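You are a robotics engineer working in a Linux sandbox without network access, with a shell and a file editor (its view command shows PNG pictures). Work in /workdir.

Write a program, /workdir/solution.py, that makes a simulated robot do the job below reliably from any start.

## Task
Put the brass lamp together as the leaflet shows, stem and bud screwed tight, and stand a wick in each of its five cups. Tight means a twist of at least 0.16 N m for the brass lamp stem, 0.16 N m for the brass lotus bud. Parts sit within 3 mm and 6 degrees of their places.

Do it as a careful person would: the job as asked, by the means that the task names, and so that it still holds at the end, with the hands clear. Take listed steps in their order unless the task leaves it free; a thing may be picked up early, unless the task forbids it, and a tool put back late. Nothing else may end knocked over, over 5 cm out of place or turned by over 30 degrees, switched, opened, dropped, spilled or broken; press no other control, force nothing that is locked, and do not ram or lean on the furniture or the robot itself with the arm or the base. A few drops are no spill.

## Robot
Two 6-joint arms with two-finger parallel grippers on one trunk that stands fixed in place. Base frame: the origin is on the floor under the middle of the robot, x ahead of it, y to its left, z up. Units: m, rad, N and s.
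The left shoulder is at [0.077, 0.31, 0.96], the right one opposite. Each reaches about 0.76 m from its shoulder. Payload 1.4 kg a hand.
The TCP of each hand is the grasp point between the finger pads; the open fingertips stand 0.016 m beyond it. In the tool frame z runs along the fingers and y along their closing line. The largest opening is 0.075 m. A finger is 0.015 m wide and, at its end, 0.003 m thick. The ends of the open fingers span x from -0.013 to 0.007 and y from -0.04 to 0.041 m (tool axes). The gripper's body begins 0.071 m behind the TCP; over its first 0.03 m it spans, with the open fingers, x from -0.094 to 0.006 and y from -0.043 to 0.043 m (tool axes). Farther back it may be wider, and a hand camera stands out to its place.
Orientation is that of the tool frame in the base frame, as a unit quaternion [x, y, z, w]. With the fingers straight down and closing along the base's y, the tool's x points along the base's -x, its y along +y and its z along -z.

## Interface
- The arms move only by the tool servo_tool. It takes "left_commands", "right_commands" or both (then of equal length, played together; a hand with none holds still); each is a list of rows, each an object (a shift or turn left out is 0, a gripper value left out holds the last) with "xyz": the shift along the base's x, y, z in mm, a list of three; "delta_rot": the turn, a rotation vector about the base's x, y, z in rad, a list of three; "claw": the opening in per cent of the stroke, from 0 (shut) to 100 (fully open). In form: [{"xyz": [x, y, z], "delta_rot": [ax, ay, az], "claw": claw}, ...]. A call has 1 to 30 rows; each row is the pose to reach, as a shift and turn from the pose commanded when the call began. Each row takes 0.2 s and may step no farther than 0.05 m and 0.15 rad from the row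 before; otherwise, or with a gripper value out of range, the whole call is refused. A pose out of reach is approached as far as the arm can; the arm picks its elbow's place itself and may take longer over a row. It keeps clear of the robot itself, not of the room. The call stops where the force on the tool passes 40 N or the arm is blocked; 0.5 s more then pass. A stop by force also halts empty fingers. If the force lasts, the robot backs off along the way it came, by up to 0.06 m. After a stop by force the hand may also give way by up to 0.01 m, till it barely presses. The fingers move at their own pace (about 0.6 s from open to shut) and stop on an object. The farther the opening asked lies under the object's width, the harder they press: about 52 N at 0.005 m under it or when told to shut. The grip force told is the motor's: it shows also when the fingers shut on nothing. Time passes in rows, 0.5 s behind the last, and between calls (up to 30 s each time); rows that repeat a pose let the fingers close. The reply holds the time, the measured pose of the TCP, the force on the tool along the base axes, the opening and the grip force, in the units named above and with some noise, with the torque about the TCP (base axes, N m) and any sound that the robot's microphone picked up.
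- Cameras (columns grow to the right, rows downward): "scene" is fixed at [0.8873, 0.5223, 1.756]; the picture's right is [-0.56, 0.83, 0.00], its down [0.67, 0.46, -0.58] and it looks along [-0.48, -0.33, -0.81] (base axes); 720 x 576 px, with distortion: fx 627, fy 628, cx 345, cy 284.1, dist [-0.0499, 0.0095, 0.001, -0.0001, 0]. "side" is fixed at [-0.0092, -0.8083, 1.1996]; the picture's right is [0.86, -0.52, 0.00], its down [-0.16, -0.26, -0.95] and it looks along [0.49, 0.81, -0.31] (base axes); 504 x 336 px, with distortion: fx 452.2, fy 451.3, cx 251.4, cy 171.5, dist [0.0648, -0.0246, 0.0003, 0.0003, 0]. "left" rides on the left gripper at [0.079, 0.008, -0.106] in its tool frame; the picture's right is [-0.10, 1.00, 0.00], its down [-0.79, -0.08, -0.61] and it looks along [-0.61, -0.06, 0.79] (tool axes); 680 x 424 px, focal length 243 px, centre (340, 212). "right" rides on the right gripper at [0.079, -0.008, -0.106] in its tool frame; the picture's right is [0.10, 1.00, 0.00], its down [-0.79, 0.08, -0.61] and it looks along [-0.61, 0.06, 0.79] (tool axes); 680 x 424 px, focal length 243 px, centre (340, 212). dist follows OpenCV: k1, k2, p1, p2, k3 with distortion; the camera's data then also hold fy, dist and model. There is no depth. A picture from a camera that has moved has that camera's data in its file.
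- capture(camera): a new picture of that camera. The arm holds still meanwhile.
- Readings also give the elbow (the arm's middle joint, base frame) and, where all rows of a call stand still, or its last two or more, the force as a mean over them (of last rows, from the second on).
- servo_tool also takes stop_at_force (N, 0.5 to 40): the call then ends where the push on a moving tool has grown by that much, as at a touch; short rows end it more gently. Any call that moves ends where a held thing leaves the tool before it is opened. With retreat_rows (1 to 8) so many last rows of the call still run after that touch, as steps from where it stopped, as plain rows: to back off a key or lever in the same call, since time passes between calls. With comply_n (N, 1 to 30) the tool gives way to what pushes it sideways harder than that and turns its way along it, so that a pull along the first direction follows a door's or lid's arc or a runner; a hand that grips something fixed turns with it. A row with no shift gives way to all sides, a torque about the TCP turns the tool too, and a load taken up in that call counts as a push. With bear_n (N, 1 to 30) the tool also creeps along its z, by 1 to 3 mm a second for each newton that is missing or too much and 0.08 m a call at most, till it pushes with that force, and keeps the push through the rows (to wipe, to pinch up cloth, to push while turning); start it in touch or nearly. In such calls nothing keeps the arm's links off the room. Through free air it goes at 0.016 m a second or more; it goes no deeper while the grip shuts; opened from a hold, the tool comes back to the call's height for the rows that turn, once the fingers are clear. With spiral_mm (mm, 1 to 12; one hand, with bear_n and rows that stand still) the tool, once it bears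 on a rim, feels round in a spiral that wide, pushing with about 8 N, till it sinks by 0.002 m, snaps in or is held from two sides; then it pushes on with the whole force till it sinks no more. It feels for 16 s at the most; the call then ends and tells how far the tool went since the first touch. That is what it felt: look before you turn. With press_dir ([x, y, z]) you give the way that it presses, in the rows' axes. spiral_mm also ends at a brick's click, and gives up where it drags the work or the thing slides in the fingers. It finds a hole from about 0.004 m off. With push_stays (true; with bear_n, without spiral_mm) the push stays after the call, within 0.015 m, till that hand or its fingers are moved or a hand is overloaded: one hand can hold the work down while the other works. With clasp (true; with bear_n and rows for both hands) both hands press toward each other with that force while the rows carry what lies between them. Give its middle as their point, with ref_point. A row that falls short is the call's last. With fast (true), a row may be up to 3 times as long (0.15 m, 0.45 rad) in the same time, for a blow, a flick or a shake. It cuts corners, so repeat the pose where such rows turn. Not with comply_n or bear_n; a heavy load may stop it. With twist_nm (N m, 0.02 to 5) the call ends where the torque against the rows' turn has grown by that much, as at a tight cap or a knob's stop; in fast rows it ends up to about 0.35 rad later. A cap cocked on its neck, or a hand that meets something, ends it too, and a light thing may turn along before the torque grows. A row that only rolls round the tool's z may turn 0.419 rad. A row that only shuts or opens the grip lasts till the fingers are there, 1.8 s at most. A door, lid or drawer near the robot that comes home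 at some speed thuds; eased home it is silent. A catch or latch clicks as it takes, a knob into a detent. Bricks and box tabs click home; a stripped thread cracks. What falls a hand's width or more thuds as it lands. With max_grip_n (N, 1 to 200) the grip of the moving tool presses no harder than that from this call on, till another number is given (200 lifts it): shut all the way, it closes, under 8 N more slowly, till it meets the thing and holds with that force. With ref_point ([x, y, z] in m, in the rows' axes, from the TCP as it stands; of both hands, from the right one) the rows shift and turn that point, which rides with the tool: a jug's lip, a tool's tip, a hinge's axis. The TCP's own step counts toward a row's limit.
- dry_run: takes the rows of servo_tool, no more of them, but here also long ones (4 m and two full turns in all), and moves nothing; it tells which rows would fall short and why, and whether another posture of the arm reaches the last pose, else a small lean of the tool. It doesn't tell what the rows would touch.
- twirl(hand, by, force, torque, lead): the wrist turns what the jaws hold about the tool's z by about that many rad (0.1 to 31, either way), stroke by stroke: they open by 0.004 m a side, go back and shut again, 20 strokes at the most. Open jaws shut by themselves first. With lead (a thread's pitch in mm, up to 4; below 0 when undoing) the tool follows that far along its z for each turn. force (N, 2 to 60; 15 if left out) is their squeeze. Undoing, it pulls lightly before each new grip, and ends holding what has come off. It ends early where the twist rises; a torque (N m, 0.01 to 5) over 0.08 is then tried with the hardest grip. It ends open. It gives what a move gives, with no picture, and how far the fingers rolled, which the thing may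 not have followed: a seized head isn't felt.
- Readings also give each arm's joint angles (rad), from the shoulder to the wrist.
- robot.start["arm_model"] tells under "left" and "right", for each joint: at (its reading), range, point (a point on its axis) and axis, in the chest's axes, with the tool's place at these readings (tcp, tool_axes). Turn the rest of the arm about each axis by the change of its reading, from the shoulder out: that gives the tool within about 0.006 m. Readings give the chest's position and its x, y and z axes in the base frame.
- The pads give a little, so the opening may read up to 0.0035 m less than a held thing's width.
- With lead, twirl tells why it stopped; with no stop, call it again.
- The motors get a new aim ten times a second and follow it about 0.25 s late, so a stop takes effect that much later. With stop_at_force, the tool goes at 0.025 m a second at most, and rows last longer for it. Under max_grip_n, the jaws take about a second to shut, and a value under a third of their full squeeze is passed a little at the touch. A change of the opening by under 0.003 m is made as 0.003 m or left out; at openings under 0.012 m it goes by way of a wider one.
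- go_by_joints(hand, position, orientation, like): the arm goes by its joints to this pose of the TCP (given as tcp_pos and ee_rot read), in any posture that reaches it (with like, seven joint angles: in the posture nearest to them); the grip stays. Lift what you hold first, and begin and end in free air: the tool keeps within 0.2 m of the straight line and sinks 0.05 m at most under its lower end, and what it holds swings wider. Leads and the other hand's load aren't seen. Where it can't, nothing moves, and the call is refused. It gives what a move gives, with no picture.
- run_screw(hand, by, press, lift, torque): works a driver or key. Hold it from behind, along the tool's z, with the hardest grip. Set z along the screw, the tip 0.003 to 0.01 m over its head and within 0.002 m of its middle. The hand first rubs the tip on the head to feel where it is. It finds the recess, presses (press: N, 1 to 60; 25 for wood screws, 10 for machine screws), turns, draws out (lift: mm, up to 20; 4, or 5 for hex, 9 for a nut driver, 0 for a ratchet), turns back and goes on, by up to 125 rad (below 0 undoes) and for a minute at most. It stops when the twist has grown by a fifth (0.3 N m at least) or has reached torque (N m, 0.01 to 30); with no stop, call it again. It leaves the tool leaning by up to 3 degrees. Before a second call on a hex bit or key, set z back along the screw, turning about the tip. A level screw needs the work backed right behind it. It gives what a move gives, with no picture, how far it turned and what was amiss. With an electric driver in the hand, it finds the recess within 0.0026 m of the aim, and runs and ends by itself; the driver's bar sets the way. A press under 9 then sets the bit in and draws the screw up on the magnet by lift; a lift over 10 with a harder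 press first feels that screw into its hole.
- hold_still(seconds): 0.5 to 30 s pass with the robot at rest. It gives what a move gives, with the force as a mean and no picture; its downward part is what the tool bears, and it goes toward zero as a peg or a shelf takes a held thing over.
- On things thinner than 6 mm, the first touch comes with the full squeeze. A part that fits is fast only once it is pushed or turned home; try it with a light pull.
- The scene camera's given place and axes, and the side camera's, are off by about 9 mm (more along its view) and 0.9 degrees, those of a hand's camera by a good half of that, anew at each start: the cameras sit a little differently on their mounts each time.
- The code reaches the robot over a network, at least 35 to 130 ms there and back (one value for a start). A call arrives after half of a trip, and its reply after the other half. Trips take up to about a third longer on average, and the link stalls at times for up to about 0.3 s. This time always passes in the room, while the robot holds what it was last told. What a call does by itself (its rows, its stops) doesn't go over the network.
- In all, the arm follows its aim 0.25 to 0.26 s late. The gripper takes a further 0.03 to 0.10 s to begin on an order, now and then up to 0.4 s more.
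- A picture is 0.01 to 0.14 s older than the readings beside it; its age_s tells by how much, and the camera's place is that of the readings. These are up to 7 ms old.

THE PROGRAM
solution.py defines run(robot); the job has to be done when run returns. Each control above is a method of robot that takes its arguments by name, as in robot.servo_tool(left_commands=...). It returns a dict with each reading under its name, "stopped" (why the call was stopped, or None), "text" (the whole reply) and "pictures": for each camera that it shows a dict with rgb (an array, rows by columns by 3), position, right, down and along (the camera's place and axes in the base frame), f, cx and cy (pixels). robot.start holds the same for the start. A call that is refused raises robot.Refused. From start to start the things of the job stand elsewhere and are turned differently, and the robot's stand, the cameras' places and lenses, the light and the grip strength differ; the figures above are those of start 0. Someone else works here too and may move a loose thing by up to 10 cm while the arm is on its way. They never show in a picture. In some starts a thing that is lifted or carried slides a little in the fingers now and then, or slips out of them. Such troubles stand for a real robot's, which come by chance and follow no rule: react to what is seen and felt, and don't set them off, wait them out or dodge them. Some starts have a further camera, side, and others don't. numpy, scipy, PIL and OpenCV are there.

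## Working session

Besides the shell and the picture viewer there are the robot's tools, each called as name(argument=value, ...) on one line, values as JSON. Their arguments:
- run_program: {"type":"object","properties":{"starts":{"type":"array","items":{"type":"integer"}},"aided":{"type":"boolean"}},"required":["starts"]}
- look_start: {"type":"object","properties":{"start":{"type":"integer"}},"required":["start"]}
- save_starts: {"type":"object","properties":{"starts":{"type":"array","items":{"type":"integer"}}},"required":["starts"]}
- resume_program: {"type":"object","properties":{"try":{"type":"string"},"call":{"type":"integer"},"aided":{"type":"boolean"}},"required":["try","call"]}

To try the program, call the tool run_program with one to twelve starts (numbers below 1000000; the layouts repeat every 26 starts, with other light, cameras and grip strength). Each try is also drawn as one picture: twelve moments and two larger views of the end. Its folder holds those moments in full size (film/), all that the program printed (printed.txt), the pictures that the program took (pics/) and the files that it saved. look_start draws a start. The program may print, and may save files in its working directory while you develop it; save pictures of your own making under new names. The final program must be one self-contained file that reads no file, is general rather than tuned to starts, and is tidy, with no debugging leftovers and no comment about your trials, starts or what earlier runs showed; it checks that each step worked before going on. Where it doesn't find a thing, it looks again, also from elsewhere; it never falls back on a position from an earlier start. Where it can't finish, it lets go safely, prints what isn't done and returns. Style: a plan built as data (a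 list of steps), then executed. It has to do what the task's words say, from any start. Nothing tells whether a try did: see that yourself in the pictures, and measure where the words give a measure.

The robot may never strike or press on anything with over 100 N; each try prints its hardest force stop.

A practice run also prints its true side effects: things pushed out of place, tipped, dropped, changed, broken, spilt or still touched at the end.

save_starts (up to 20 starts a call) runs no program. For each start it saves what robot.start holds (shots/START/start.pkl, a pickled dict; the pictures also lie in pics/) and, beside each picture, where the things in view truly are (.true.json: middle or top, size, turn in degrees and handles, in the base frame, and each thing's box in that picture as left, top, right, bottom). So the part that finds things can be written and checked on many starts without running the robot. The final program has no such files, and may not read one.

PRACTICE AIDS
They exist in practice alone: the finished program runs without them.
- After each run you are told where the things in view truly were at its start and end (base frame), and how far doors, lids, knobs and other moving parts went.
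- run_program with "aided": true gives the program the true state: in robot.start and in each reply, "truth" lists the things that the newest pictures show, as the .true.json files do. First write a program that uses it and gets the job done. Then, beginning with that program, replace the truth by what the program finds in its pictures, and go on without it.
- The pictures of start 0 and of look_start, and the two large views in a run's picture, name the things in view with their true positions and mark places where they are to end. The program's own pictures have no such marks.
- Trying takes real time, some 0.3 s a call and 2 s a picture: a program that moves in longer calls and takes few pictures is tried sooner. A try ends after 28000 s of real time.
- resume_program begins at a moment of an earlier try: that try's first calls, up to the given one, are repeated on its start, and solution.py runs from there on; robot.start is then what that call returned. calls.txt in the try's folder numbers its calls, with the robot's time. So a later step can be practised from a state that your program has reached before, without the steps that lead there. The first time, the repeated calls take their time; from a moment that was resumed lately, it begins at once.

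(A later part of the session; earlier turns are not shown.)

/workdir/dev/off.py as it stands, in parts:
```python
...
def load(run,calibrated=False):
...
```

run_program(starts=[200,201,202,203,204,205,206,207,208,209])

```text
start 200: the program did not end by itself; ended at 51 s after 36 calls; force stops 0; side effects: none; picture: runs/032_start200/film.png
truly, at the start (base frame, m): brass lamp foot middle [0.466, 0.106, 0.784], turned 100.0 degrees; brass drip dish middle [0.445, -0.06, 0.771], turned -90.0 degrees; five-cup lamp ring middle [0.405, -0.18, 0.772], turned -90.0 degrees; cotton wick middle [0.525, -0.105, 0.768], turned -80.0 degrees; cotton wick middle [0.518, -0.202, 0.779], turned 136.0 degrees; cotton wick middle [0.435, -0.283, 0.779], turned 51.0 degrees; cotton wick middle [0.264, -0.002, 0.756], turned -91.0 degrees; cotton wick middle [0.353, 0.022, 0.766], turned 141.0 degrees; brass lamp stem middle [0.475, -0.26, 0.827], turned -90.0 degrees; brass lotus bud middle [0.542, -0.244, 0.769], turned 65.0 degrees; sponge middle [0.35, -0.64, 0.766]; lamp parts board middle [0.405, -0.145, 0.762], turned -90.0 degrees; yellow sari doll middle [0.642, 0.001, 0.841], turned 90.0 degrees; carousel switch middle [0.624, -0.479, 0.802], turned to -0.0 degrees (shut 0.0, open 24.0); lights switch middle [0.625, -0.526, 0.802], turned to 24.0 degrees (shut 0.0, open 24.0); umbrella switch middle [0.624, -0.432, 0.802], turned to -0.0 degrees (shut 0.0, open 24.0)
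truly, at the end (base frame, m): brass lamp foot middle [0.466, 0.106, 0.784], turned 100.0 degrees; brass drip dish middle [0.445, -0.06, 0.771], turned -90.0 degrees; five-cup lamp ring middle [0.405, -0.18, 0.772], turned -90.0 degrees; cotton wick middle [0.525, -0.105, 0.768], turned -80.0 degrees; cotton wick middle [0.518, -0.202, 0.779], turned 136.0 degrees; cotton wick middle [0.435, -0.283, 0.779], turned 51.0 degrees; cotton wick middle [0.264, -0.002, 0.756], turned -91.0 degrees; cotton wick middle [0.353, 0.022, 0.766], turned 141.0 degrees; brass lamp stem middle [0.475, -0.26, 0.827], turned -90.0 degrees; brass lotus bud middle [0.542, -0.244, 0.769], turned 65.0 degrees; lamp leaflet middle [0.4, 0.508, 0.883], turned -96.0 degrees; lamp parts board middle [0.405, -0.145, 0.762], turned -90.0 degrees; yellow sari doll middle [0.642, 0.001, 0.841], turned 90.0 degrees; clay dancer figurine middle [0.591, 0.337, 0.823], turned 2.0 degrees
truly, parts that move: carousel switch turns from 0 (shut) to 24 (open) degrees: -0 at the start, -0 to -0 on the way, -0 at the end; lights switch turns from 0 (shut) to 24 (open) degrees: 24 at the start, 24 to 24 on the way, 24 at the end; umbrella switch turns from 0 (shut) to 24 (open) degrees: -0 at the start, -0 to -0 on the way, -0 at the end; swing switch turns from 0 (shut) to 24 (open) degrees: -0 at the start, -0 to -0 on the way, -0 at the end; blue-frocked doll rider turns from -70 (shut) to 70 (open) degrees: -0 at the start, -0 to -0 on the way, -0 at the end; rose-frocked doll rider turns from -70 (shut) to 70 (open) degrees: -0 at the start, -0 to -0 on the way, -0 at the end

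start 201: the program ran to its end; ended at 1327 s after 636 calls; force stops 0; side effects: none; picture: runs/032_start201/film.png
truly, at the start (base frame, m): brass lamp foot middle [0.429, 0.234, 0.784], turned 115.0 degrees; brass drip dish middle [0.445, 0.04, 0.771], turned -90.0 degrees; five-cup lamp ring middle [0.406, -0.08, 0.772], turned -90.0 degrees; cotton wick middle [0.264, 0.064, 0.757], turned 83.0 degrees; cotton wick middle [0.493, -0.058, 0.779], turned 125.0 degrees; cotton wick middle [0.291, 0.038, 0.779], turned -55.0 degrees; cotton wick middle [0.525, -0.128, 0.769], turned 61.0 degrees; cotton wick middle [0.411, -0.178, 0.779], turned 141.0 degrees; brass lamp stem middle [0.475, -0.16, 0.827], turned -90.0 degrees; brass lotus bud middle [0.452, -0.255, 0.763], turned 95.0 degrees; sponge middle [0.35, -0.54, 0.766]; lamp parts board middle [0.405, -0.045, 0.762], turned -90.0 degrees; yellow sari doll middle [0.642, 0.101, 0.841], turned 90.0 degrees; speed dial middle [0.625, -0.493, 0.813], turned to 60.0 degrees (shut 0.0, open 120.0); lights switch middle [0.625, -0.426, 0.802], turned to 24.0 degrees (shut 0.0, open 24.0); carousel switch middle [0.624, -0.379, 0.802], turned to -0.0 degrees (shut 0.0, open 24.0)
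truly, at the end (base frame, m): brass lamp foot middle [0.429, 0.235, 0.784], turned 112.0 degrees; brass drip dish middle [0.429, 0.235, 0.799], turned -78.0 degrees; five-cup lamp ring middle [0.424, 0.233, 0.914], turned -58.0 degrees; cotton wick middle [0.444, 0.279, 0.924], turned -21.0 degrees; cotton wick middle [0.392, 0.266, 0.924], turned 152.0 degrees; cotton wick middle [0.473, 0.233, 0.924], turned -24.0 degrees; cotton wick middle [0.439, 0.19, 0.924], turned 142.0 degrees; cotton wick middle [0.389, 0.21, 0.924], turned 172.0 degrees; brass lamp stem middle [0.429, 0.235, 0.869], turned -75.0 degrees; brass lotus bud middle [0.429, 0.235, 0.948], turned 44.0 degrees; lamp leaflet middle [0.387, 0.622, 0.883], turned -95.0 degrees; sponge middle [0.35, -0.54, 0.766]
truly, parts that move: speed dial turns from 0 (shut) to 120 (open) degrees: 60 at the start, 60 to 60 on the way, 60 at the end; lights switch turns from 0 (shut) to 24 (open) degrees: 24 at the start, 24 to 24 on the way, 24 at the end; carousel switch turns from 0 (shut) to 24 (open) degrees: -0 at the start, -0 to -0 on the way, -0 at the end; umbrella switch turns from 0 (shut) to 24 (open) degrees: -0 at the start, -0 to -0 on the way, -0 at the end; blue-frocked doll rider turns from -70 (shut) to 70 (open) degrees: -0 at the start, -0 to -0 on the way, -0 at the end; rose-frocked doll rider turns from -70 (shut) to 70 (open) degrees: -0 at the start, -0 to -0 on the way, -0 at the end; swing switch turns from 0 (shut) to 24 (open) degrees: -0 at the start, -0 to -0 on the way, -0 at the end; canopy tassel turns from -60 (shut) to 60 (open) degrees: 0 at the start, 0 to 0 on the way, 0 at the end
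The stem is tight: it resists with 0.24 N m.
The bud is tight: it resists with 0.44 N m.
stand wick 1 in a cup: the arm was stopped: row 7 (row 7: the arm would meet the robot's body; short by 0.003 m and 0.0 rad)
The lamp is put together, with a wick in each cup.

start 202: the program ran to its end; ended at 1537 s after 875 calls; force stops 0; side effects: none; picture: runs/032_start202/film.png
truly, at the start (base frame, m): brass lamp foot middle [0.522, 0.095, 0.784], turned -61.0 degrees; brass drip dish middle [0.491, -0.093, 0.771], turned -85.0 degrees; five-cup lamp ring middle [0.461, -0.215, 0.772], turned -85.0 degrees; cotton wick middle [0.594, -0.189, 0.763], turned -97.0 degrees; cotton wick middle [0.378, -0.066, 0.779], turned 136.0 degrees; cotton wick middle [0.531, -0.339, 0.766], turned -142.0 degrees; cotton wick middle [0.346, -0.206, 0.779], turned -55.0 degrees; cotton wick middle [0.392, -0.322, 0.779], turned 43.0 degrees; brass lamp stem middle [0.537, -0.29, 0.827], turned -85.0 degrees; brass lotus bud middle [0.55, -0.235, 0.777], turned 77.0 degrees; lamp parts board middle [0.458, -0.181, 0.762], turned -85.0 degrees; small potted plant middle [0.673, -0.264, 0.825], turned -90.0 degrees; lamp leaflet middle [0.464, 0.436, 0.883], turned -92.0 degrees
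truly, at the end (base frame, m): brass lamp foot middle [0.521, 0.095, 0.784], turned -65.0 degrees; brass drip dish middle [0.52, 0.096, 0.799], turned -69.0 degrees; five-cup lamp ring middle [0.517, 0.093, 0.914], turned -59.0 degrees; cotton wick middle [0.53, 0.052, 0.924], turned -23.0 degrees; cotton wick middle [0.539, 0.137, 0.924], turned -166.0 degrees; cotton wick middle [0.482, 0.072, 0.924], turned -14.0 degrees; cotton wick middle [0.566, 0.091, 0.924], turned -19.0 degrees; cotton wick middle [0.487, 0.127, 0.924], turned 74.0 degrees; brass lamp stem middle [0.521, 0.095, 0.869], turned -71.0 degrees; brass lotus bud middle [0.521, 0.095, 0.948], turned -176.0 degrees; lamp leaflet middle [0.464, 0.436, 0.883], turned -92.0 degrees; sponge middle [0.4, -0.69, 0.766]
truly, parts that move: blue-frocked doll rider turns from -70 (shut) to 70 (open) degrees: -0 at the start, -0 to -0 on the way, -0 at the end; rose-frocked doll rider turns from -70 (shut) to 70 (open) degrees: -0 at the start, -0 to -0 on the way, -0 at the end; umbrella switch turns from 0 (shut) to 24 (open) degrees: -0 at the start, -0 to -0 on the way, -0 at the end; swing switch turns from 0 (shut) to 24 (open) degrees: -0 at the start, -0 to -0 on the way, -0 at the end; carousel switch turns from 0 (shut) to 24 (open) degrees: -0 at the start, -0 to -0 on the way, -0 at the end; lights switch turns from 0 (shut) to 24 (open) degrees: 24 at the start, 24 to 24 on the way, 24 at the end; canopy tassel turns from -60 (shut) to 60 (open) degrees: 0 at the start, 0 to 0 on the way, 0 at the end; speed dial turns from 0 (shut) to 120 (open) degrees: 60 at the start, 60 to 60 on the way, 60 at the end
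The stem is tight: it resists with 0.37 N m.
stand the bud on the stem: the bud doesn't go on its stud
The bud is tight: it resists with 0.47 N m.
The lamp is put together, with a wick in each cup.

start 203: the program ran to its end; ended at 1305 s after 678 calls; force stops 0; side effects: none; picture: runs/032_start203/film.png
truly, at the start (base frame, m): brass lamp foot middle [0.489, 0.165, 0.784], turned -112.0 degrees; brass drip dish middle [0.485, -0.036, 0.771], turned -93.0 degrees; five-cup lamp ring middle [0.455, -0.18, 0.772], turned -90.0 degrees; cotton wick middle [0.485, -0.292, 0.779], turned -83.0 degrees; cotton wick middle [0.557, -0.308, 0.766], turned -153.0 degrees; cotton wick middle [0.535, -0.176, 0.779], turned -58.0 degrees; cotton wick middle [0.314, -0.132, 0.756], turned -99.0 degrees; cotton wick middle [0.35, -0.038, 0.779], turned 8.0 degrees; brass lamp stem middle [0.525, -0.26, 0.827], turned -90.0 degrees; brass lotus bud middle [0.572, -0.246, 0.777], turned -106.0 degrees; sponge middle [0.4, -0.64, 0.766]; lamp parts board middle [0.455, -0.145, 0.762], turned -90.0 degrees; yellow sari doll middle [0.692, 0.001, 0.841], turned 90.0 degrees; lamp leaflet middle [0.45, 0.481, 0.883], turned -95.0 degrees; clay dancer figurine middle [0.641, 0.337, 0.823], turned 2.0 degrees
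truly, at the end (base frame, m): brass lamp foot middle [0.488, 0.165, 0.784], turned -116.0 degrees; brass drip dish middle [0.489, 0.165, 0.799], turned -79.0 degrees; five-cup lamp ring middle [0.485, 0.164, 0.914], turned -60.0 degrees; cotton wick middle [0.454, 0.198, 0.924], turned -177.0 degrees; cotton wick middle [0.449, 0.145, 0.924], turned 176.0 degrees; cotton wick middle [0.536, 0.16, 0.924], turned -27.0 degrees; cotton wick middle [0.498, 0.121, 0.924], turned -120.0 degrees; cotton wick middle [0.507, 0.208, 0.924], turned 91.0 degrees; brass lamp stem middle [0.488, 0.165, 0.869], turned -82.0 degrees; brass lotus bud middle [0.488, 0.165, 0.948], turned 147.0 degrees; lamp leaflet middle [0.45, 0.481, 0.883], turned -95.0 degrees; sponge middle [0.4, -0.64, 0.766]
truly, parts that move: blue-frocked doll rider turns from -70 (shut) to 70 (open) degrees: -0 at the start, -0 to -0 on the way, -0 at the end; carousel switch turns from 0 (shut) to 24 (open) degrees: -0 at the start, -0 to -0 on the way, -0 at the end; umbrella switch turns from 0 (shut) to 24 (open) degrees: -0 at the start, -0 to -0 on the way, -0 at the end; lights switch turns from 0 (shut) to 24 (open) degrees: 24 at the start, 24 to 24 on the way, 24 at the end; swing switch turns from 0 (shut) to 24 (open) degrees: -0 at the start, -0 to -0 on the way, -0 at the end; rose-frocked doll rider turns from -70 (shut) to 70 (open) degrees: -0 at the start, -0 to -0 on the way, -0 at the end; speed dial turns from 0 (shut) to 120 (open) degrees: 60 at the start, 60 to 60 on the way, 60 at the end; canopy tassel turns from -60 (shut) to 60 (open) degrees: 0 at the start, 0 to 0 on the way, 0 at the end
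The stem is tight: it resists with 0.33 N m.
The bud is tight: it resists with 0.58 N m.
stand wick 1 in a cup: the wick can't be put down in this grip
stand wick 1 in a cup: the wick can't be put down in this grip
stand wick 3 in a cup: the arm was stopped: stopped in row 7 (right hand): the held thing left the tool; the commanded pose is now the measured one
The lamp is put together, with a wick in each cup.

start 204: the program ran to its end; ended at 1464 s after 851 calls; force stops 0; side effects: none; picture: runs/032_start204/film.png
truly, at the start (base frame, m): brass lamp foot middle [0.543, 0.135, 0.784], turned 132.0 degrees; brass drip dish middle [0.595, -0.06, 0.771], turned -90.0 degrees; five-cup lamp ring middle [0.555, -0.18, 0.772], turned -90.0 degrees; cotton wick middle [0.446, -0.003, 0.779], turned 157.0 degrees; cotton wick middle [0.501, -0.324, 0.757], turned 179.0 degrees; cotton wick middle [0.575, 0.023, 0.766], turned -92.0 degrees; cotton wick middle [0.534, -0.262, 0.779], turned 134.0 degrees; cotton wick middle [0.446, -0.238, 0.779], turned 129.0 degrees; brass lamp stem middle [0.625, -0.26, 0.827], turned -90.0 degrees; brass lotus bud middle [0.597, -0.327, 0.763], turned 157.0 degrees; lamp leaflet middle [0.528, 0.483, 0.883], turned -90.0 degrees; sponge middle [0.5, -0.64, 0.766]
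truly, at the end (base frame, m): brass lamp foot middle [0.543, 0.134, 0.784], turned 131.0 degrees; brass drip dish middle [0.541, 0.135, 0.799], turned -73.0 degrees; five-cup lamp ring middle [0.54, 0.131, 0.914], turned -46.0 degrees; cotton wick middle [0.552, 0.179, 0.924], turned -151.0 degrees; cotton wick middle [0.562, 0.092, 0.924], turned -33.0 degrees; cotton wick middle [0.59, 0.138, 0.924], turned -95.0 degrees; cotton wick middle [0.512, 0.102, 0.924], turned 178.0 degrees; cotton wick middle [0.504, 0.155, 0.924], turned -179.0 degrees; brass lamp stem middle [0.543, 0.134, 0.869], turned -73.0 degrees; brass lotus bud middle [0.543, 0.134, 0.948], turned 47.0 degrees; lamp leaflet middle [0.528, 0.483, 0.883], turned -90.0 degrees
truly, parts that move: umbrella switch turns from 0 (shut) to 24 (open) degrees: -0 at the start, -0 to -0 on the way, -0 at the end; carousel switch turns from 0 (shut) to 24 (open) degrees: -0 at the start, -0 to -0 on the way, -0 at the end; swing switch turns from 0 (shut) to 24 (open) degrees: -0 at the start, -0 to -0 on the way, -0 at the end; rose-frocked doll rider turns from -70 (shut) to 70 (open) degrees: -0 at the start, -0 to -0 on the way, -0 at the end; blue-frocked doll rider turns from -70 (shut) to 70 (open) degrees: -0 at the start, -0 to -0 on the way, -0 at the end; lights switch turns from 0 (shut) to 24 (open) degrees: 24 at the start, 24 to 24 on the way, 24 at the end; canopy tassel turns from -60 (shut) to 60 (open) degrees: 0 at the start, 0 to 0 on the way, 0 at the end; canopy tassel turns from -60 (shut) to 60 (open) degrees: 0 at the start, 0 to 0 on the way, 0 at the end
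The stem is tight: it resists with 0.34 N m.
The bud is tight: it resists with 0.33 N m.
stand wick 3 in a cup: there is no free path
draw the hands back: there is no free path
The lamp is put together, with a wick in each cup.

start 205: the program ran to its end; ended at 1300 s after 678 calls; force stops 0; side effects: none; picture: runs/032_start205/film.png
truly, at the start (base frame, m): brass lamp foot middle [0.389, 0.142, 0.784], turned 95.0 degrees; brass drip dish middle [0.433, -0.023, 0.771], turned 6.0 degrees; five-cup lamp ring middle [0.411, -0.183, 0.772], turned -87.0 degrees; cotton wick middle [0.295, 0.009, 0.766], turned 73.0 degrees; cotton wick middle [0.345, -0.106, 0.779], turned 8.0 degrees; cotton wick middle [0.328, -0.305, 0.779], turned -113.0 degrees; cotton wick middle [0.311, -0.16, 0.779], turned -49.0 degrees; cotton wick middle [0.279, -0.219, 0.757], turned 87.0 degrees; brass lamp stem middle [0.485, -0.259, 0.827], turned -87.0 degrees; brass lotus bud middle [0.505, -0.131, 0.777], turned 94.0 degrees; sponge middle [0.35, -0.64, 0.766]; lamp parts board middle [0.409, -0.148, 0.762], turned -87.0 degrees; yellow sari doll middle [0.642, 0.001, 0.841], turned 90.0 degrees; lamp leaflet middle [0.384, 0.438, 0.883], turned -94.0 degrees; carousel switch middle [0.624, -0.479, 0.802], turned to -0.0 degrees (shut 0.0, open 24.0); lights switch middle [0.625, -0.526, 0.802], turned to 24.0 degrees (shut 0.0, open 24.0)
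truly, at the end (base frame, m): brass lamp foot middle [0.389, 0.143, 0.784], turned 91.0 degrees; brass drip dish middle [0.39, 0.142, 0.799], turned 22.0 degrees; five-cup lamp ring middle [0.386, 0.14, 0.914], turned -58.0 degrees; cotton wick middle [0.406, 0.186, 0.924], turned 43.0 degrees; cotton wick middle [0.353, 0.173, 0.924], turned 58.0 degrees; cotton wick middle [0.351, 0.119, 0.924], turned -106.0 degrees; cotton wick middle [0.436, 0.14, 0.924], turned -10.0 degrees; cotton wick middle [0.401, 0.099, 0.924], turned 26.0 degrees; brass lamp stem middle [0.389, 0.143, 0.869], turned -65.0 degrees; brass lotus bud middle [0.389, 0.143, 0.948], turned 149.0 degrees; lamp leaflet middle [0.384, 0.438, 0.883], turned -94.0 degrees; sponge middle [0.35, -0.64, 0.766]
truly, parts that move: carousel switch turns from 0 (shut) to 24 (open) degrees: -0 at the start, -0 to -0 on the way, -0 at the end; lights switch turns from 0 (shut) to 24 (open) degrees: 24 at the start, 24 to 24 on the way, 24 at the end; blue-frocked doll rider turns from -70 (shut) to 70 (open) degrees: -0 at the start, -0 to -0 on the way, -0 at the end; rose-frocked doll rider turns from -70 (shut) to 70 (open) degrees: -0 at the start, -0 to -0 on the way, -0 at the end; umbrella switch turns from 0 (shut) to 24 (open) degrees: -0 at the start, -0 to -0 on the way, -0 at the end; swing switch turns from 0 (shut) to 24 (open) degrees: -0 at the start, -0 to -0 on the way, -0 at the end; canopy tassel turns from -60 (shut) to 60 (open) degrees: 0 at the start, 0 to 0 on the way, 0 at the end; purple-frocked doll's right arm turns from 0 (shut) to 130 (open) degrees: 2 at the start, 2 to 2 on the way, 2 at the end
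The stem is tight: it resists with 0.58 N m.
The bud is tight: it resists with 0.66 N m.
The lamp is put together, with a wick in each cup.

start 206: the program ran to its end; ended at 508 s after 239 calls; force stops 0; side effects: none; picture: runs/032_start206/film.png
truly, at the start (base frame, m): brass lamp foot middle [0.459, 0.173, 0.784], turned 67.0 degrees; brass drip dish middle [0.499, -0.001, 0.771], turned -90.0 degrees; five-cup lamp ring middle [0.46, -0.121, 0.772], turned -90.0 degrees; cotton wick middle [0.334, -0.167, 0.766], turned 81.0 degrees; cotton wick middle [0.389, 0.061, 0.779], turned 65.0 degrees; cotton wick middle [0.396, -0.269, 0.756], turned 172.0 degrees; cotton wick middle [0.535, -0.249, 0.766], turned 48.0 degrees; cotton wick middle [0.604, -0.207, 0.762], turned 93.0 degrees; brass lamp stem middle [0.529, -0.201, 0.827], turned -90.0 degrees; brass lotus bud middle [0.468, -0.233, 0.777], turned -168.0 degrees; lamp parts board middle [0.459, -0.086, 0.762], turned -90.0 degrees; small potted plant middle [0.673, -0.164, 0.825], turned -90.0 degrees
truly, at the end (base frame, m): brass lamp foot middle [0.459, 0.173, 0.784], turned 67.0 degrees; brass drip dish middle [0.459, 0.173, 0.799], turned -87.0 degrees; five-cup lamp ring middle [0.46, -0.121, 0.772], turned -90.0 degrees; cotton wick middle [0.334, -0.167, 0.766], turned 81.0 degrees; cotton wick middle [0.389, 0.061, 0.779], turned 65.0 degrees; cotton wick middle [0.396, -0.269, 0.756], turned 172.0 degrees; cotton wick middle [0.535, -0.249, 0.766], turned 48.0 degrees; cotton wick middle [0.604, -0.207, 0.762], turned 93.0 degrees; brass lamp stem middle [0.604, -0.173, 0.773], turned -66.0 degrees; brass lotus bud middle [0.468, -0.233, 0.777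], turned -168.0 degrees; sponge middle [0.4, -0.59, 0.766]; lamp leaflet middle [0.465, 0.48, 0.883], turned -88.0 degrees
truly, parts that move: rose-frocked doll rider turns from -70 (shut) to 70 (open) degrees: -0 at the start, -0 to -0 on the way, -0 at the end; blue-frocked doll rider turns from -70 (shut) to 70 (open) degrees: -0 at the start, -0 to -0 on the way, -0 at the end; lights switch turns from 0 (shut) to 24 (open) degrees: 24 at the start, 24 to 24 on the way, 24 at the end; carousel switch turns from 0 (shut) to 24 (open) degrees: -0 at the start, -0 to -0 on the way, -0 at the end; speed dial turns from 0 (shut) to 120 (open) degrees: 60 at the start, 60 to 60 on the way, 60 at the end; umbrella switch turns from 0 (shut) to 24 (open) degrees: -0 at the start, -0 to -0 on the way, -0 at the end; swing switch turns from 0 (shut) to 24 (open) degrees: -0 at the start, -0 to -0 on the way, -0 at the end
stand the stem on the foot: the arm was stopped: stopped in row 7 (right hand): the held thing left the tool; the commanded pose is now the measured one
stand the stem on the foot: the stem is out of reach
stand the stem on the foot: the stem is out of reach
stand the stem on the foot: the stem is out of reach
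stand the stem on the foot: the stem is out of reach
stand the stem on the foot: the stem is out of reach
stand the stem on the foot: the stem is out of reach
stand the stem on the foot: the stem is out of reach
stand the stem on the foot: the stem is out of reach
stand the stem on the foot: the stem is out of reach
stand the stem on the foot: the stem is out of reach
stand the stem on the foot: the stem is out of reach
stand the stem on the foot: the stem is out of reach
stand the stem on the foot: the stem is out of reach
stand the stem on the foot: the stem is out of reach
stand the stem on the foot: the stem is out of reach
Not done: stand the stem on the foot; screw the stem tight; put the ring on the stem; stand the bud on the stem; screw the bud tight; stand wick 1 in a cup; stand wick 2 in a cup; stand wick 3 in a cup; stand wick 4 in a cup; stand wick 5 in a cup; see that all wicks stand; draw the hands back

start 207: the program ran to its end; ended at 1141 s after 625 calls; force stops 0; side effects: none; picture: runs/032_start207/film.png
truly, at the start (base frame, m): brass lamp foot middle [0.477, 0.276, 0.784], turned -100.0 degrees; brass drip dish middle [0.43, 0.042, 0.771], turned -85.0 degrees; five-cup lamp ring middle [0.401, -0.081, 0.772], turned -85.0 degrees; cotton wick middle [0.492, -0.053, 0.779], turned -123.0 degrees; cotton wick middle [0.257, 0.0, 0.756], turned -102.0 degrees; cotton wick middle [0.332, 0.093, 0.779], turned -40.0 degrees; cotton wick middle [0.297, -0.188, 0.779], turned 73.0 degrees; cotton wick middle [0.337, -0.233, 0.756], turned -174.0 degrees; brass lamp stem middle [0.477, -0.155, 0.827], turned -85.0 degrees; brass lotus bud middle [0.303, -0.137, 0.777], turned 136.0 degrees; sponge middle [0.35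, -0.54, 0.766]; lamp parts board middle [0.397, -0.046, 0.762], turned -85.0 degrees; yellow sari doll middle [0.642, 0.101, 0.841], turned 90.0 degrees; clay dancer figurine middle [0.591, 0.437, 0.823], turned 2.0 degrees; speed dial middle [0.625, -0.493, 0.813], turned to 60.0 degrees (shut 0.0, open 120.0); lights switch middle [0.625, -0.426, 0.802], turned to 24.0 degrees (shut 0.0, open 24.0)
truly, at the end (base frame, m): brass lamp foot middle [0.476, 0.276, 0.784], turned -102.0 degrees; brass drip dish middle [0.477, 0.276, 0.799], turned -58.0 degrees; five-cup lamp ring middle [0.473, 0.274, 0.914], turned -37.0 degrees; cotton wick middle [0.518, 0.291, 0.924], turned -84.0 degrees; cotton wick middle [0.501, 0.24, 0.924], turned -173.0 degrees; cotton wick middle [0.476, 0.324, 0.924], turned -2.0 degrees; cotton wick middle [0.432, 0.293, 0.924], turned 133.0 degrees; cotton wick middle [0.448, 0.239, 0.924], turned -61.0 degrees; brass lamp stem middle [0.476, 0.276, 0.869], turned -61.0 degrees; brass lotus bud middle [0.476, 0.276, 0.948], turned -159.0 degrees; lamp leaflet middle [0.394, 0.618, 0.883], turned -95.0 degrees; sponge middle [0.35, -0.54, 0.766]
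truly, parts that move: speed dial turns from 0 (shut) to 120 (open) degrees: 60 at the start, 60 to 60 on the way, 60 at the end; lights switch turns from 0 (shut) to 24 (open) degrees: 24 at the start, 24 to 24 on the way, 24 at the end; carousel switch turns from 0 (shut) to 24 (open) degrees: -0 at the start, -0 to -0 on the way, -0 at the end; umbrella switch turns from 0 (shut) to 24 (open) degrees: -0 at the start, -0 to -0 on the way, -0 at the end; blue-frocked doll rider turns from -70 (shut) to 70 (open) degrees: -0 at the start, -0 to -0 on the way, -0 at the end; rose-frocked doll rider turns from -70 (shut) to 70 (open) degrees: -0 at the start, -0 to -0 on the way, -0 at the end; swing switch turns from 0 (shut) to 24 (open) degrees: -0 at the start, -0 to -0 on the way, -0 at the end; canopy tassel turns from -60 (shut) to 60 (open) degrees: 0 at the start, 0 to 0 on the way, 0 at the end
The stem is tight: it resists with 0.55 N m.
The bud is tight: it resists with 0.38 N m.
The lamp is put together, with a wick in each cup.

start 208: the program ran to its end; ended at 1398 s after 832 calls; force stops 0; side effects: none; picture: runs/032_start208/film.png
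truly, at the start (base frame, m): brass lamp foot middle [0.552, 0.174, 0.784], turned -66.0 degrees; brass drip dish middle [0.595, -0.01, 0.771], turned -90.0 degrees; five-cup lamp ring middle [0.555, -0.13, 0.772], turned -90.0 degrees; cotton wick middle [0.501, 0.054, 0.779], turned 169.0 degrees; cotton wick middle [0.456, 0.032, 0.779], turned 176.0 degrees; cotton wick middle [0.428, -0.196, 0.766], turned -43.0 degrees; cotton wick middle [0.455, -0.261, 0.766], turned -61.0 degrees; cotton wick middle [0.551, -0.237, 0.779], turned -89.0 degrees; brass lamp stem middle [0.625, -0.21, 0.827], turned -90.0 degrees; brass lotus bud middle [0.47, -0.123, 0.777], turned -165.0 degrees; sponge middle [0.5, -0.59, 0.766]; lamp parts board middle [0.555, -0.095, 0.762], turned -90.0 degrees
truly, at the end (base frame, m): brass lamp foot middle [0.551, 0.174, 0.784], turned -67.0 degrees; brass drip dish middle [0.55, 0.174, 0.799], turned -78.0 degrees; five-cup lamp ring middle [0.547, 0.173, 0.914], turned -59.0 degrees; cotton wick middle [0.596, 0.171, 0.924], turned -173.0 degrees; cotton wick middle [0.56, 0.13, 0.924], turned -163.0 degrees; cotton wick middle [0.513, 0.152, 0.924], turned -41.0 degrees; cotton wick middle [0.57, 0.217, 0.924], turned -86.0 degrees; cotton wick middle [0.516, 0.206, 0.924], turned -37.0 degrees; brass lamp stem middle [0.551, 0.174, 0.869], turned -100.0 degrees; brass lotus bud middle [0.551, 0.174, 0.948], turned -160.0 degrees
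truly, parts that move: carousel switch turns from 0 (shut) to 24 (open) degrees: -0 at the start, -0 to -0 on the way, -0 at the end; lights switch turns from 0 (shut) to 24 (open) degrees: 24 at the start, 24 to 24 on the way, 24 at the end; umbrella switch turns from 0 (shut) to 24 (open) degrees: -0 at the start, -0 to -0 on the way, -0 at the end; swing switch turns from 0 (shut) to 24 (open) degrees: -0 at the start, -0 to -0 on the way, -0 at the end; rose-frocked doll rider turns from -70 (shut) to 70 (open) degrees: -0 at the start, -0 to -0 on the way, -0 at the end; blue-frocked doll rider turns from -70 (shut) to 70 (open) degrees: -0 at the start, -0 to -0 on the way, -0 at the end; speed dial turns from 0 (shut) to 120 (open) degrees: 60 at the start, 60 to 60 on the way, 60 at the end; canopy tassel turns from -60 (shut) to 60 (open) degrees: 0 at the start, 0 to 0 on the way, 0 at the end
The stem is tight: it resists with 0.28 N m.
The bud is tight: it resists with 0.29 N m.
stand wick 1 in a cup: the wick can't be put down in this grip
stand wick 1 in a cup: the wick can't be put down in this grip
stand wick 1 in a cup: the wick can't be put down in this grip
stand wick 1 in a cup: the wick can't be put down in this grip
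The lamp is put together, with a wick in each cup.

start 209: the program ran to its end; ended at 1355 s after 665 calls; force stops 0; side effects: none; picture: runs/032_start209/film.png
truly, at the start (base frame, m): brass lamp foot middle [0.459, 0.229, 0.784], turned -135.0 degrees; brass drip dish middle [0.445, 0.04, 0.771], turned -90.0 degrees; five-cup lamp ring middle [0.406, -0.08, 0.772], turned -90.0 degrees; cotton wick middle [0.338, 0.105, 0.779], turned 17.0 degrees; cotton wick middle [0.291, 0.124, 0.766], turned 138.0 degrees; cotton wick middle [0.401, -0.219, 0.756], turned 12.0 degrees; cotton wick middle [0.362, -0.001, 0.779], turned 75.0 degrees; cotton wick middle [0.276, -0.171, 0.766], turned 171.0 degrees; brass lamp stem middle [0.475, -0.16, 0.827], turned -90.0 degrees; brass lotus bud middle [0.496, -0.1, 0.777], turned -88.0 degrees; sponge middle [0.35, -0.54, 0.766]; lamp parts board middle [0.405, -0.045, 0.762], turned -90.0 degrees; speed dial middle [0.625, -0.493, 0.813], turned to 60.0 degrees (shut 0.0, open 120.0); lights switch middle [0.625, -0.426, 0.802], turned to 24.0 degrees (shut 0.0, open 24.0); yellow sari doll middle [0.642, 0.101, 0.841], turned 90.0 degrees; carousel switch middle [0.624, -0.379, 0.802], turned to -0.0 degrees (shut 0.0, open 24.0)
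truly, at the end (base frame, m): brass lamp foot middle [0.458, 0.228, 0.784], turned -138.0 degrees; brass drip dish middle [0.457, 0.229, 0.799], turned -69.0 degrees; five-cup lamp ring middle [0.454, 0.226, 0.914], turned -47.0 degrees; cotton wick middle [0.503, 0.235, 0.924], turned 56.0 degrees; cotton wick middle [0.467, 0.275, 0.924], turned -158.0 degrees; cotton wick middle [0.417, 0.25, 0.924], turned 60.0 degrees; cotton wick middle [0.476, 0.188, 0.924], turned 120.0 degrees; cotton wick middle [0.424, 0.198, 0.924], turned -53.0 degrees; brass lamp stem middle [0.458, 0.228, 0.869], turned -77.0 degrees; brass lotus bud middle [0.458, 0.228, 0.948], turned -124.0 degrees; lamp leaflet middle [0.384, 0.595, 0.883], turned -85.0 degrees; sponge middle [0.35, -0.54, 0.766]
truly, parts that move: speed dial turns from 0 (shut) to 120 (open) degrees: 60 at the start, 60 to 60 on the way, 60 at the end; lights switch turns from 0 (shut) to 24 (open) degrees: 24 at the start, 24 to 24 on the way, 24 at the end; carousel switch turns from 0 (shut) to 24 (open) degrees: -0 at the start, -0 to -0 on the way, -0 at the end; umbrella switch turns from 0 (shut) to 24 (open) degrees: -0 at the start, -0 to -0 on the way, -0 at the end; blue-frocked doll rider turns from -70 (shut) to 70 (open) degrees: -0 at the start, -0 to -0 on the way, -0 at the end; rose-frocked doll rider turns from -70 (shut) to 70 (open) degrees: -0 at the start, -0 to -0 on the way, -0 at the end; swing switch turns from 0 (shut) to 24 (open) degrees: -0 at the start, -0 to -0 on the way, -0 at the end; umbrella ride canopy turns from 0 (shut) to 360 (open) degrees: -0 at the start, -0 to -0 on the way, -0 at the end
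The stem is tight: it resists with 0.47 N m.
put the ring on the stem: the arm was stopped: stopped in row 5 (left hand): the held thing left the tool; the commanded pose is now the measured one
stand the bud on the stem: the bud doesn't go on its stud
The bud is tight: it resists with 0.56 N m.
The lamp is put together, with a wick in each cup.
```

```bash
cd /workdir/runs; ls 032_start200 032_start206; cat 032_start200/printed.txt | tail -20; tail -3 032_start200/calls.txt | cut -c1-300; cat ../dev/mem.py; free -m; cat /sys/fs/cgroup/memory.max /sys/fs/cgroup/memory.events /sys/fs/cgroup/memory.peak 2>/dev/null
```

```text
032_start200:
calls.txt
film
film.png
pics
printed.txt
solution.py

032_start206:
calls.txt
film
film.png
pics
printed.txt
solution.py
34 48.3 s capture
35 50.5 s servo_tool
36 50.6 s capture
# replay the survey of a logged run and watch the memory
import sys,pickle,time,resource
def rss():
import lamp
from lamp import *
print('import',rss())
import os
f='/tmp/short_%s.pkl'%sys.argv[1]
if not os.path.exists(f):
    L=pickle.load(open(f'/workdir/runs/{sys.argv[1]}/log.pkl','rb'));L['views']=L['views'][:17];L['calls']=L['calls'][:36];pickle.dump(L,open(f,'wb'));sys.exit('again')
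L=pickle.load(open(f,'rb'))
class R:
    Refused=KeyError
    def __init__(s): s.start=dict(L['start'],pictures=L['cams']);s.i=0;s.v=0
    def servo_tool(s,**k): s.i+=1;return L['calls'][s.i-1][2]
    def capture(s,camera):
        s.i+=1;s.v+=1;d=L['views'][s.v-1];return dict(pictures={camera:dict(d['pic'],rgb=cv2.imdecode(d['png'],1))})
def wrap(name):
    fn=getattr(lamp,name)
    def g(*a,**k):
        reset();t=time.process_time();o=fn(*a,**k);print(name,rss(),'%.1fs'%(time.process_time()-t));return o
    setattr(lamp,name,g)
for n in 'find_fingers match_features match_counter calibrate find_board find_mat search'.split(): wrap(n)
job=Job(R());job.survey();print('end',rss())
for p in job.scene.parts: print(p.shape.name,p.middle.round(4),'%.2f'%p.match)
reset();job.find_foot();t=time.process_time()
for shape in (DISH,BUD,WICK):
    plan_route(job.arms,job.scene,job.loose(shape)[0],[shift(z=.17)@job.lamp[FOOT].pose]);print('route',rss(),time.process_time()-t);reset()
               total        used        free      shared  buff/cache   available
Mem:            3984         375        3513          13         336        3609
Swap:              0           0           0
```

View /workdir/runs/032_start206/film.png

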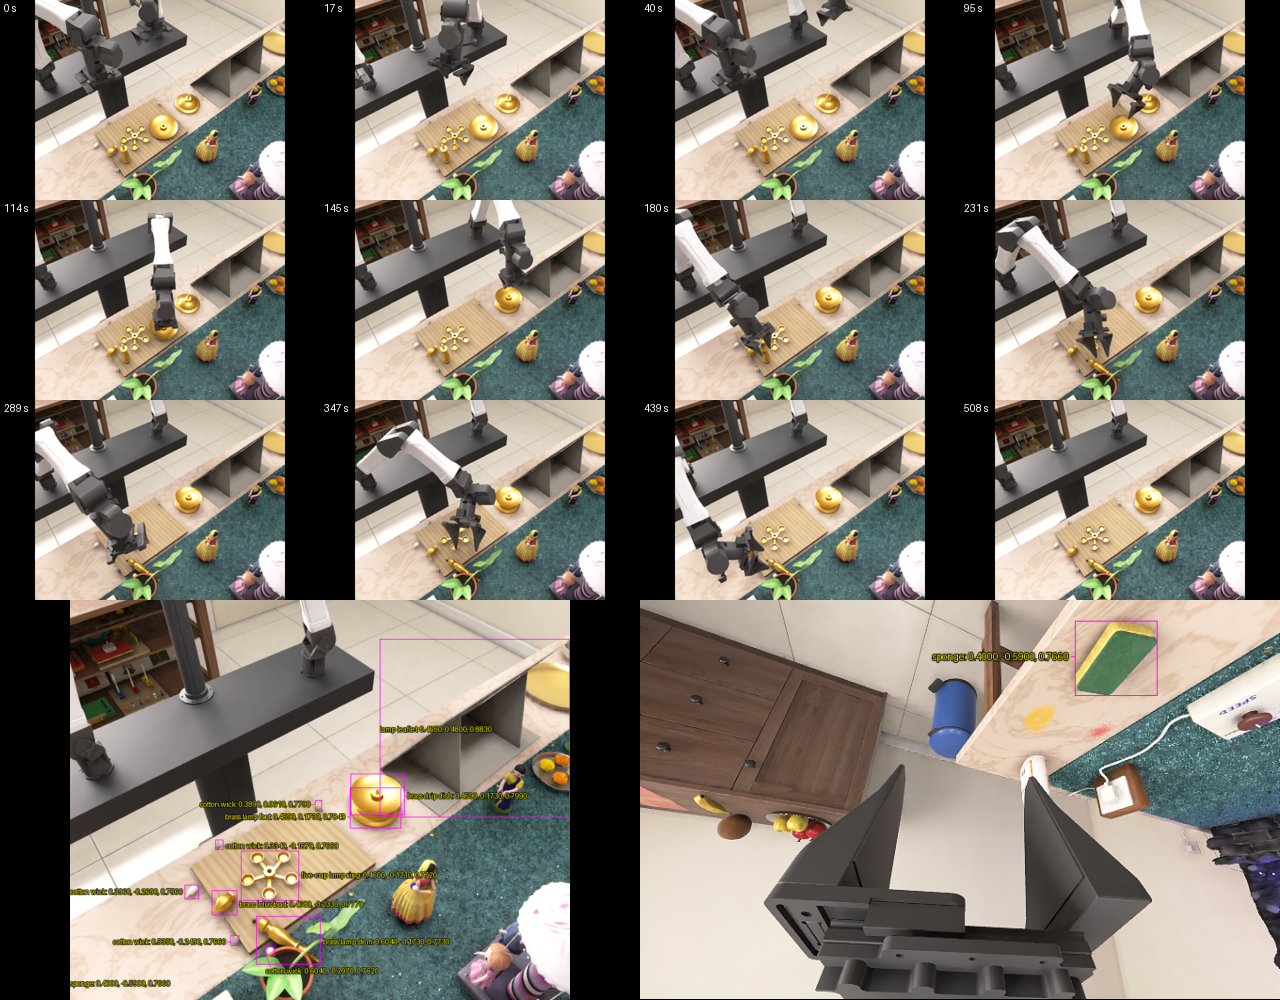

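```bash
cd /workdir/runs/032_start206; ls pics | tail -30 | tr '\n' ' '; ls film; grep -A14 '== 24' /workdir/layouts.txt; grep -h -E 'plant' /workdir/layouts.txt | sort | uniq -c; python - <<'E'
import glob,json,collections
S=collections.defaultdict(set)
for f in glob.glob('/workdir/shots/*/pics/*scene*.true.json')+glob.glob('/workdir/shots/*/*scene*.true.json'):
    T=json.load(open(f));T=T if isinstance(T,list) else T.get('things',T)
    b=[t for t in T if 'board' in t['name']]
    if not b: continue
    for t in T:
        if not any(k in t['name'] for k in('lamp','wick','brass')): S[t['name']].add((round(t['centre'][0],3),round(t['centre'][1],3),round(t['centre'][2],3),tuple(t.get('size',()))))
for k,v in S.items(): print(k,sorted(v)[:3],len(v))
E
```

```text
210_right.json 210_right.png 216_right.json 216_right.png 218_right.json 218_right.png 225_right.json 225_right.png 227_right.json 227_right.png 233_right.json 233_right.png 236_right.json 236_right.png 242_right.json 242_right.png 244_right.json 244_right.png 246_right.json 246_right.png 250_right.json 250_right.png 256_right.json 256_right.png 259_right.json 259_right.png 265_right.json 265_right.png 269_right.json 269_right.png 00_0s.png
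01_17s.png
02_40s.png
03_95s.png
04_114s.png
05_145s.png
06_180s.png
07_231s.png
08_289s.png
09_347s.png
10_439s.png
11_508s.png
== 24 [0.4705, -0.6047, 1.6679] True
   brass drip dish        (0.499, -0.001, 0.771) [0.12, 0.12, 0.014] -90.0 0 [0.764, 0.778]
   brass lamp foot        (0.459, 0.173, 0.784) [0.116, 0.116, 0.068] 67.0 0 [0.75, 0.818]
   brass lamp stem        (0.529, -0.201, 0.827) [0.027, 0.027, 0.127] -90.0 0 [0.764, 0.891]
   brass lotus bud        (0.468, -0.233, 0.777) [0.027, 0.027, 0.053] -168.0 90 [0.761, 0.793]
   cotton wick            (0.334, -0.167, 0.766) [0.015, 0.015, 0.031] 81.0 0 [0.75, 0.781]
   cotton wick            (0.389, 0.061, 0.779) [0.015, 0.015, 0.031] 65.0 0 [0.764, 0.795]
   cotton wick            (0.396, -0.269, 0.756) [0.015, 0.015, 0.031] 172.0 99 [0.744, 0.768]
   cotton wick            (0.535, -0.249, 0.766) [0.015, 0.015, 0.031] 48.0 0 [0.75, 0.781]
   cotton wick            (0.604, -0.207, 0.762) [0.015, 0.015, 0.031] 93.0 94 [0.752, 0.773]
   five-cup lamp ring     (0.46, -0.121, 0.772) [0.114, 0.111, 0.016] -90.0 0 [0.764, 0.78]
   lamp parts board       (0.459, -0.086, 0.762) [0.31, 0.23, 0.025] -90.0 0 [0.75, 0.775]
   sponge                 (0.4, -0.59, 0.766) None None None None
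== 25 [0.9841, -0.3664, 1.5145] True
   brass drip dish        (0.43, 0.042, 0.771) [0.12, 0.12, 0.014] -85.0 0 [0.764, 0.778]
      1    small potted plant     (0.623, -0.114, 0.825) [0.225, 0.105, 0.138] -90.0 0 [0.756, 0.894]
      1    small potted plant     (0.623, -0.164, 0.825) [0.225, 0.105, 0.138] -90.0 0 [0.756, 0.894]
      3    small potted plant     (0.623, -0.214, 0.825) [0.225, 0.105, 0.138] -90.0 0 [0.756, 0.894]
      2    small potted plant     (0.673, -0.264, 0.825) [0.225, 0.105, 0.138] -90.0 0 [0.756, 0.894]
small potted plant [(0.623, -0.214, 0.825, (0.225, 0.105, 0.138)), (0.623, -0.164, 0.825, (0.225, 0.105, 0.138)), (0.623, -0.114, 0.825, (0.225, 0.105, 0.138))] 4
swing switch [(0.624, -0.385, 0.802, ()), (0.624, -0.335, 0.802, ()), (0.624, -0.285, 0.802, ())] 4
umbrella switch [(0.624, -0.432, 0.802, ()), (0.624, -0.382, 0.802, ()), (0.624, -0.332, 0.802, ())] 4
yellow sari doll [(0.642, 0.001, 0.841, (0.085, 0.075, 0.17)), (0.642, 0.051, 0.841, (0.085, 0.075, 0.17)), (0.642, 0.101, 0.841, (0.085, 0.075, 0.17))] 6
carousel switch [(0.624, -0.479, 0.802, ()), (0.624, -0.429, 0.802, ()), (0.624, -0.379, 0.802, ())] 5
sponge [(0.35, -0.59, 0.766, ()), (0.35, -0.54, 0.766, ()), (0.35, -0.49, 0.766, ())] 10
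lights switch [(0.625, -0.476, 0.802, ()), (0.625, -0.426, 0.802, ()), (0.625, -0.376, 0.802, ())] 5
speed dial [(0.625, -0.543, 0.813, ()), (0.625, -0.493, 0.813, ()), (0.625, -0.443, 0.813, ())] 5
clay dancer figurine [(0.591, 0.437, 0.823, (0.045, 0.073, 0.135))] 1
```

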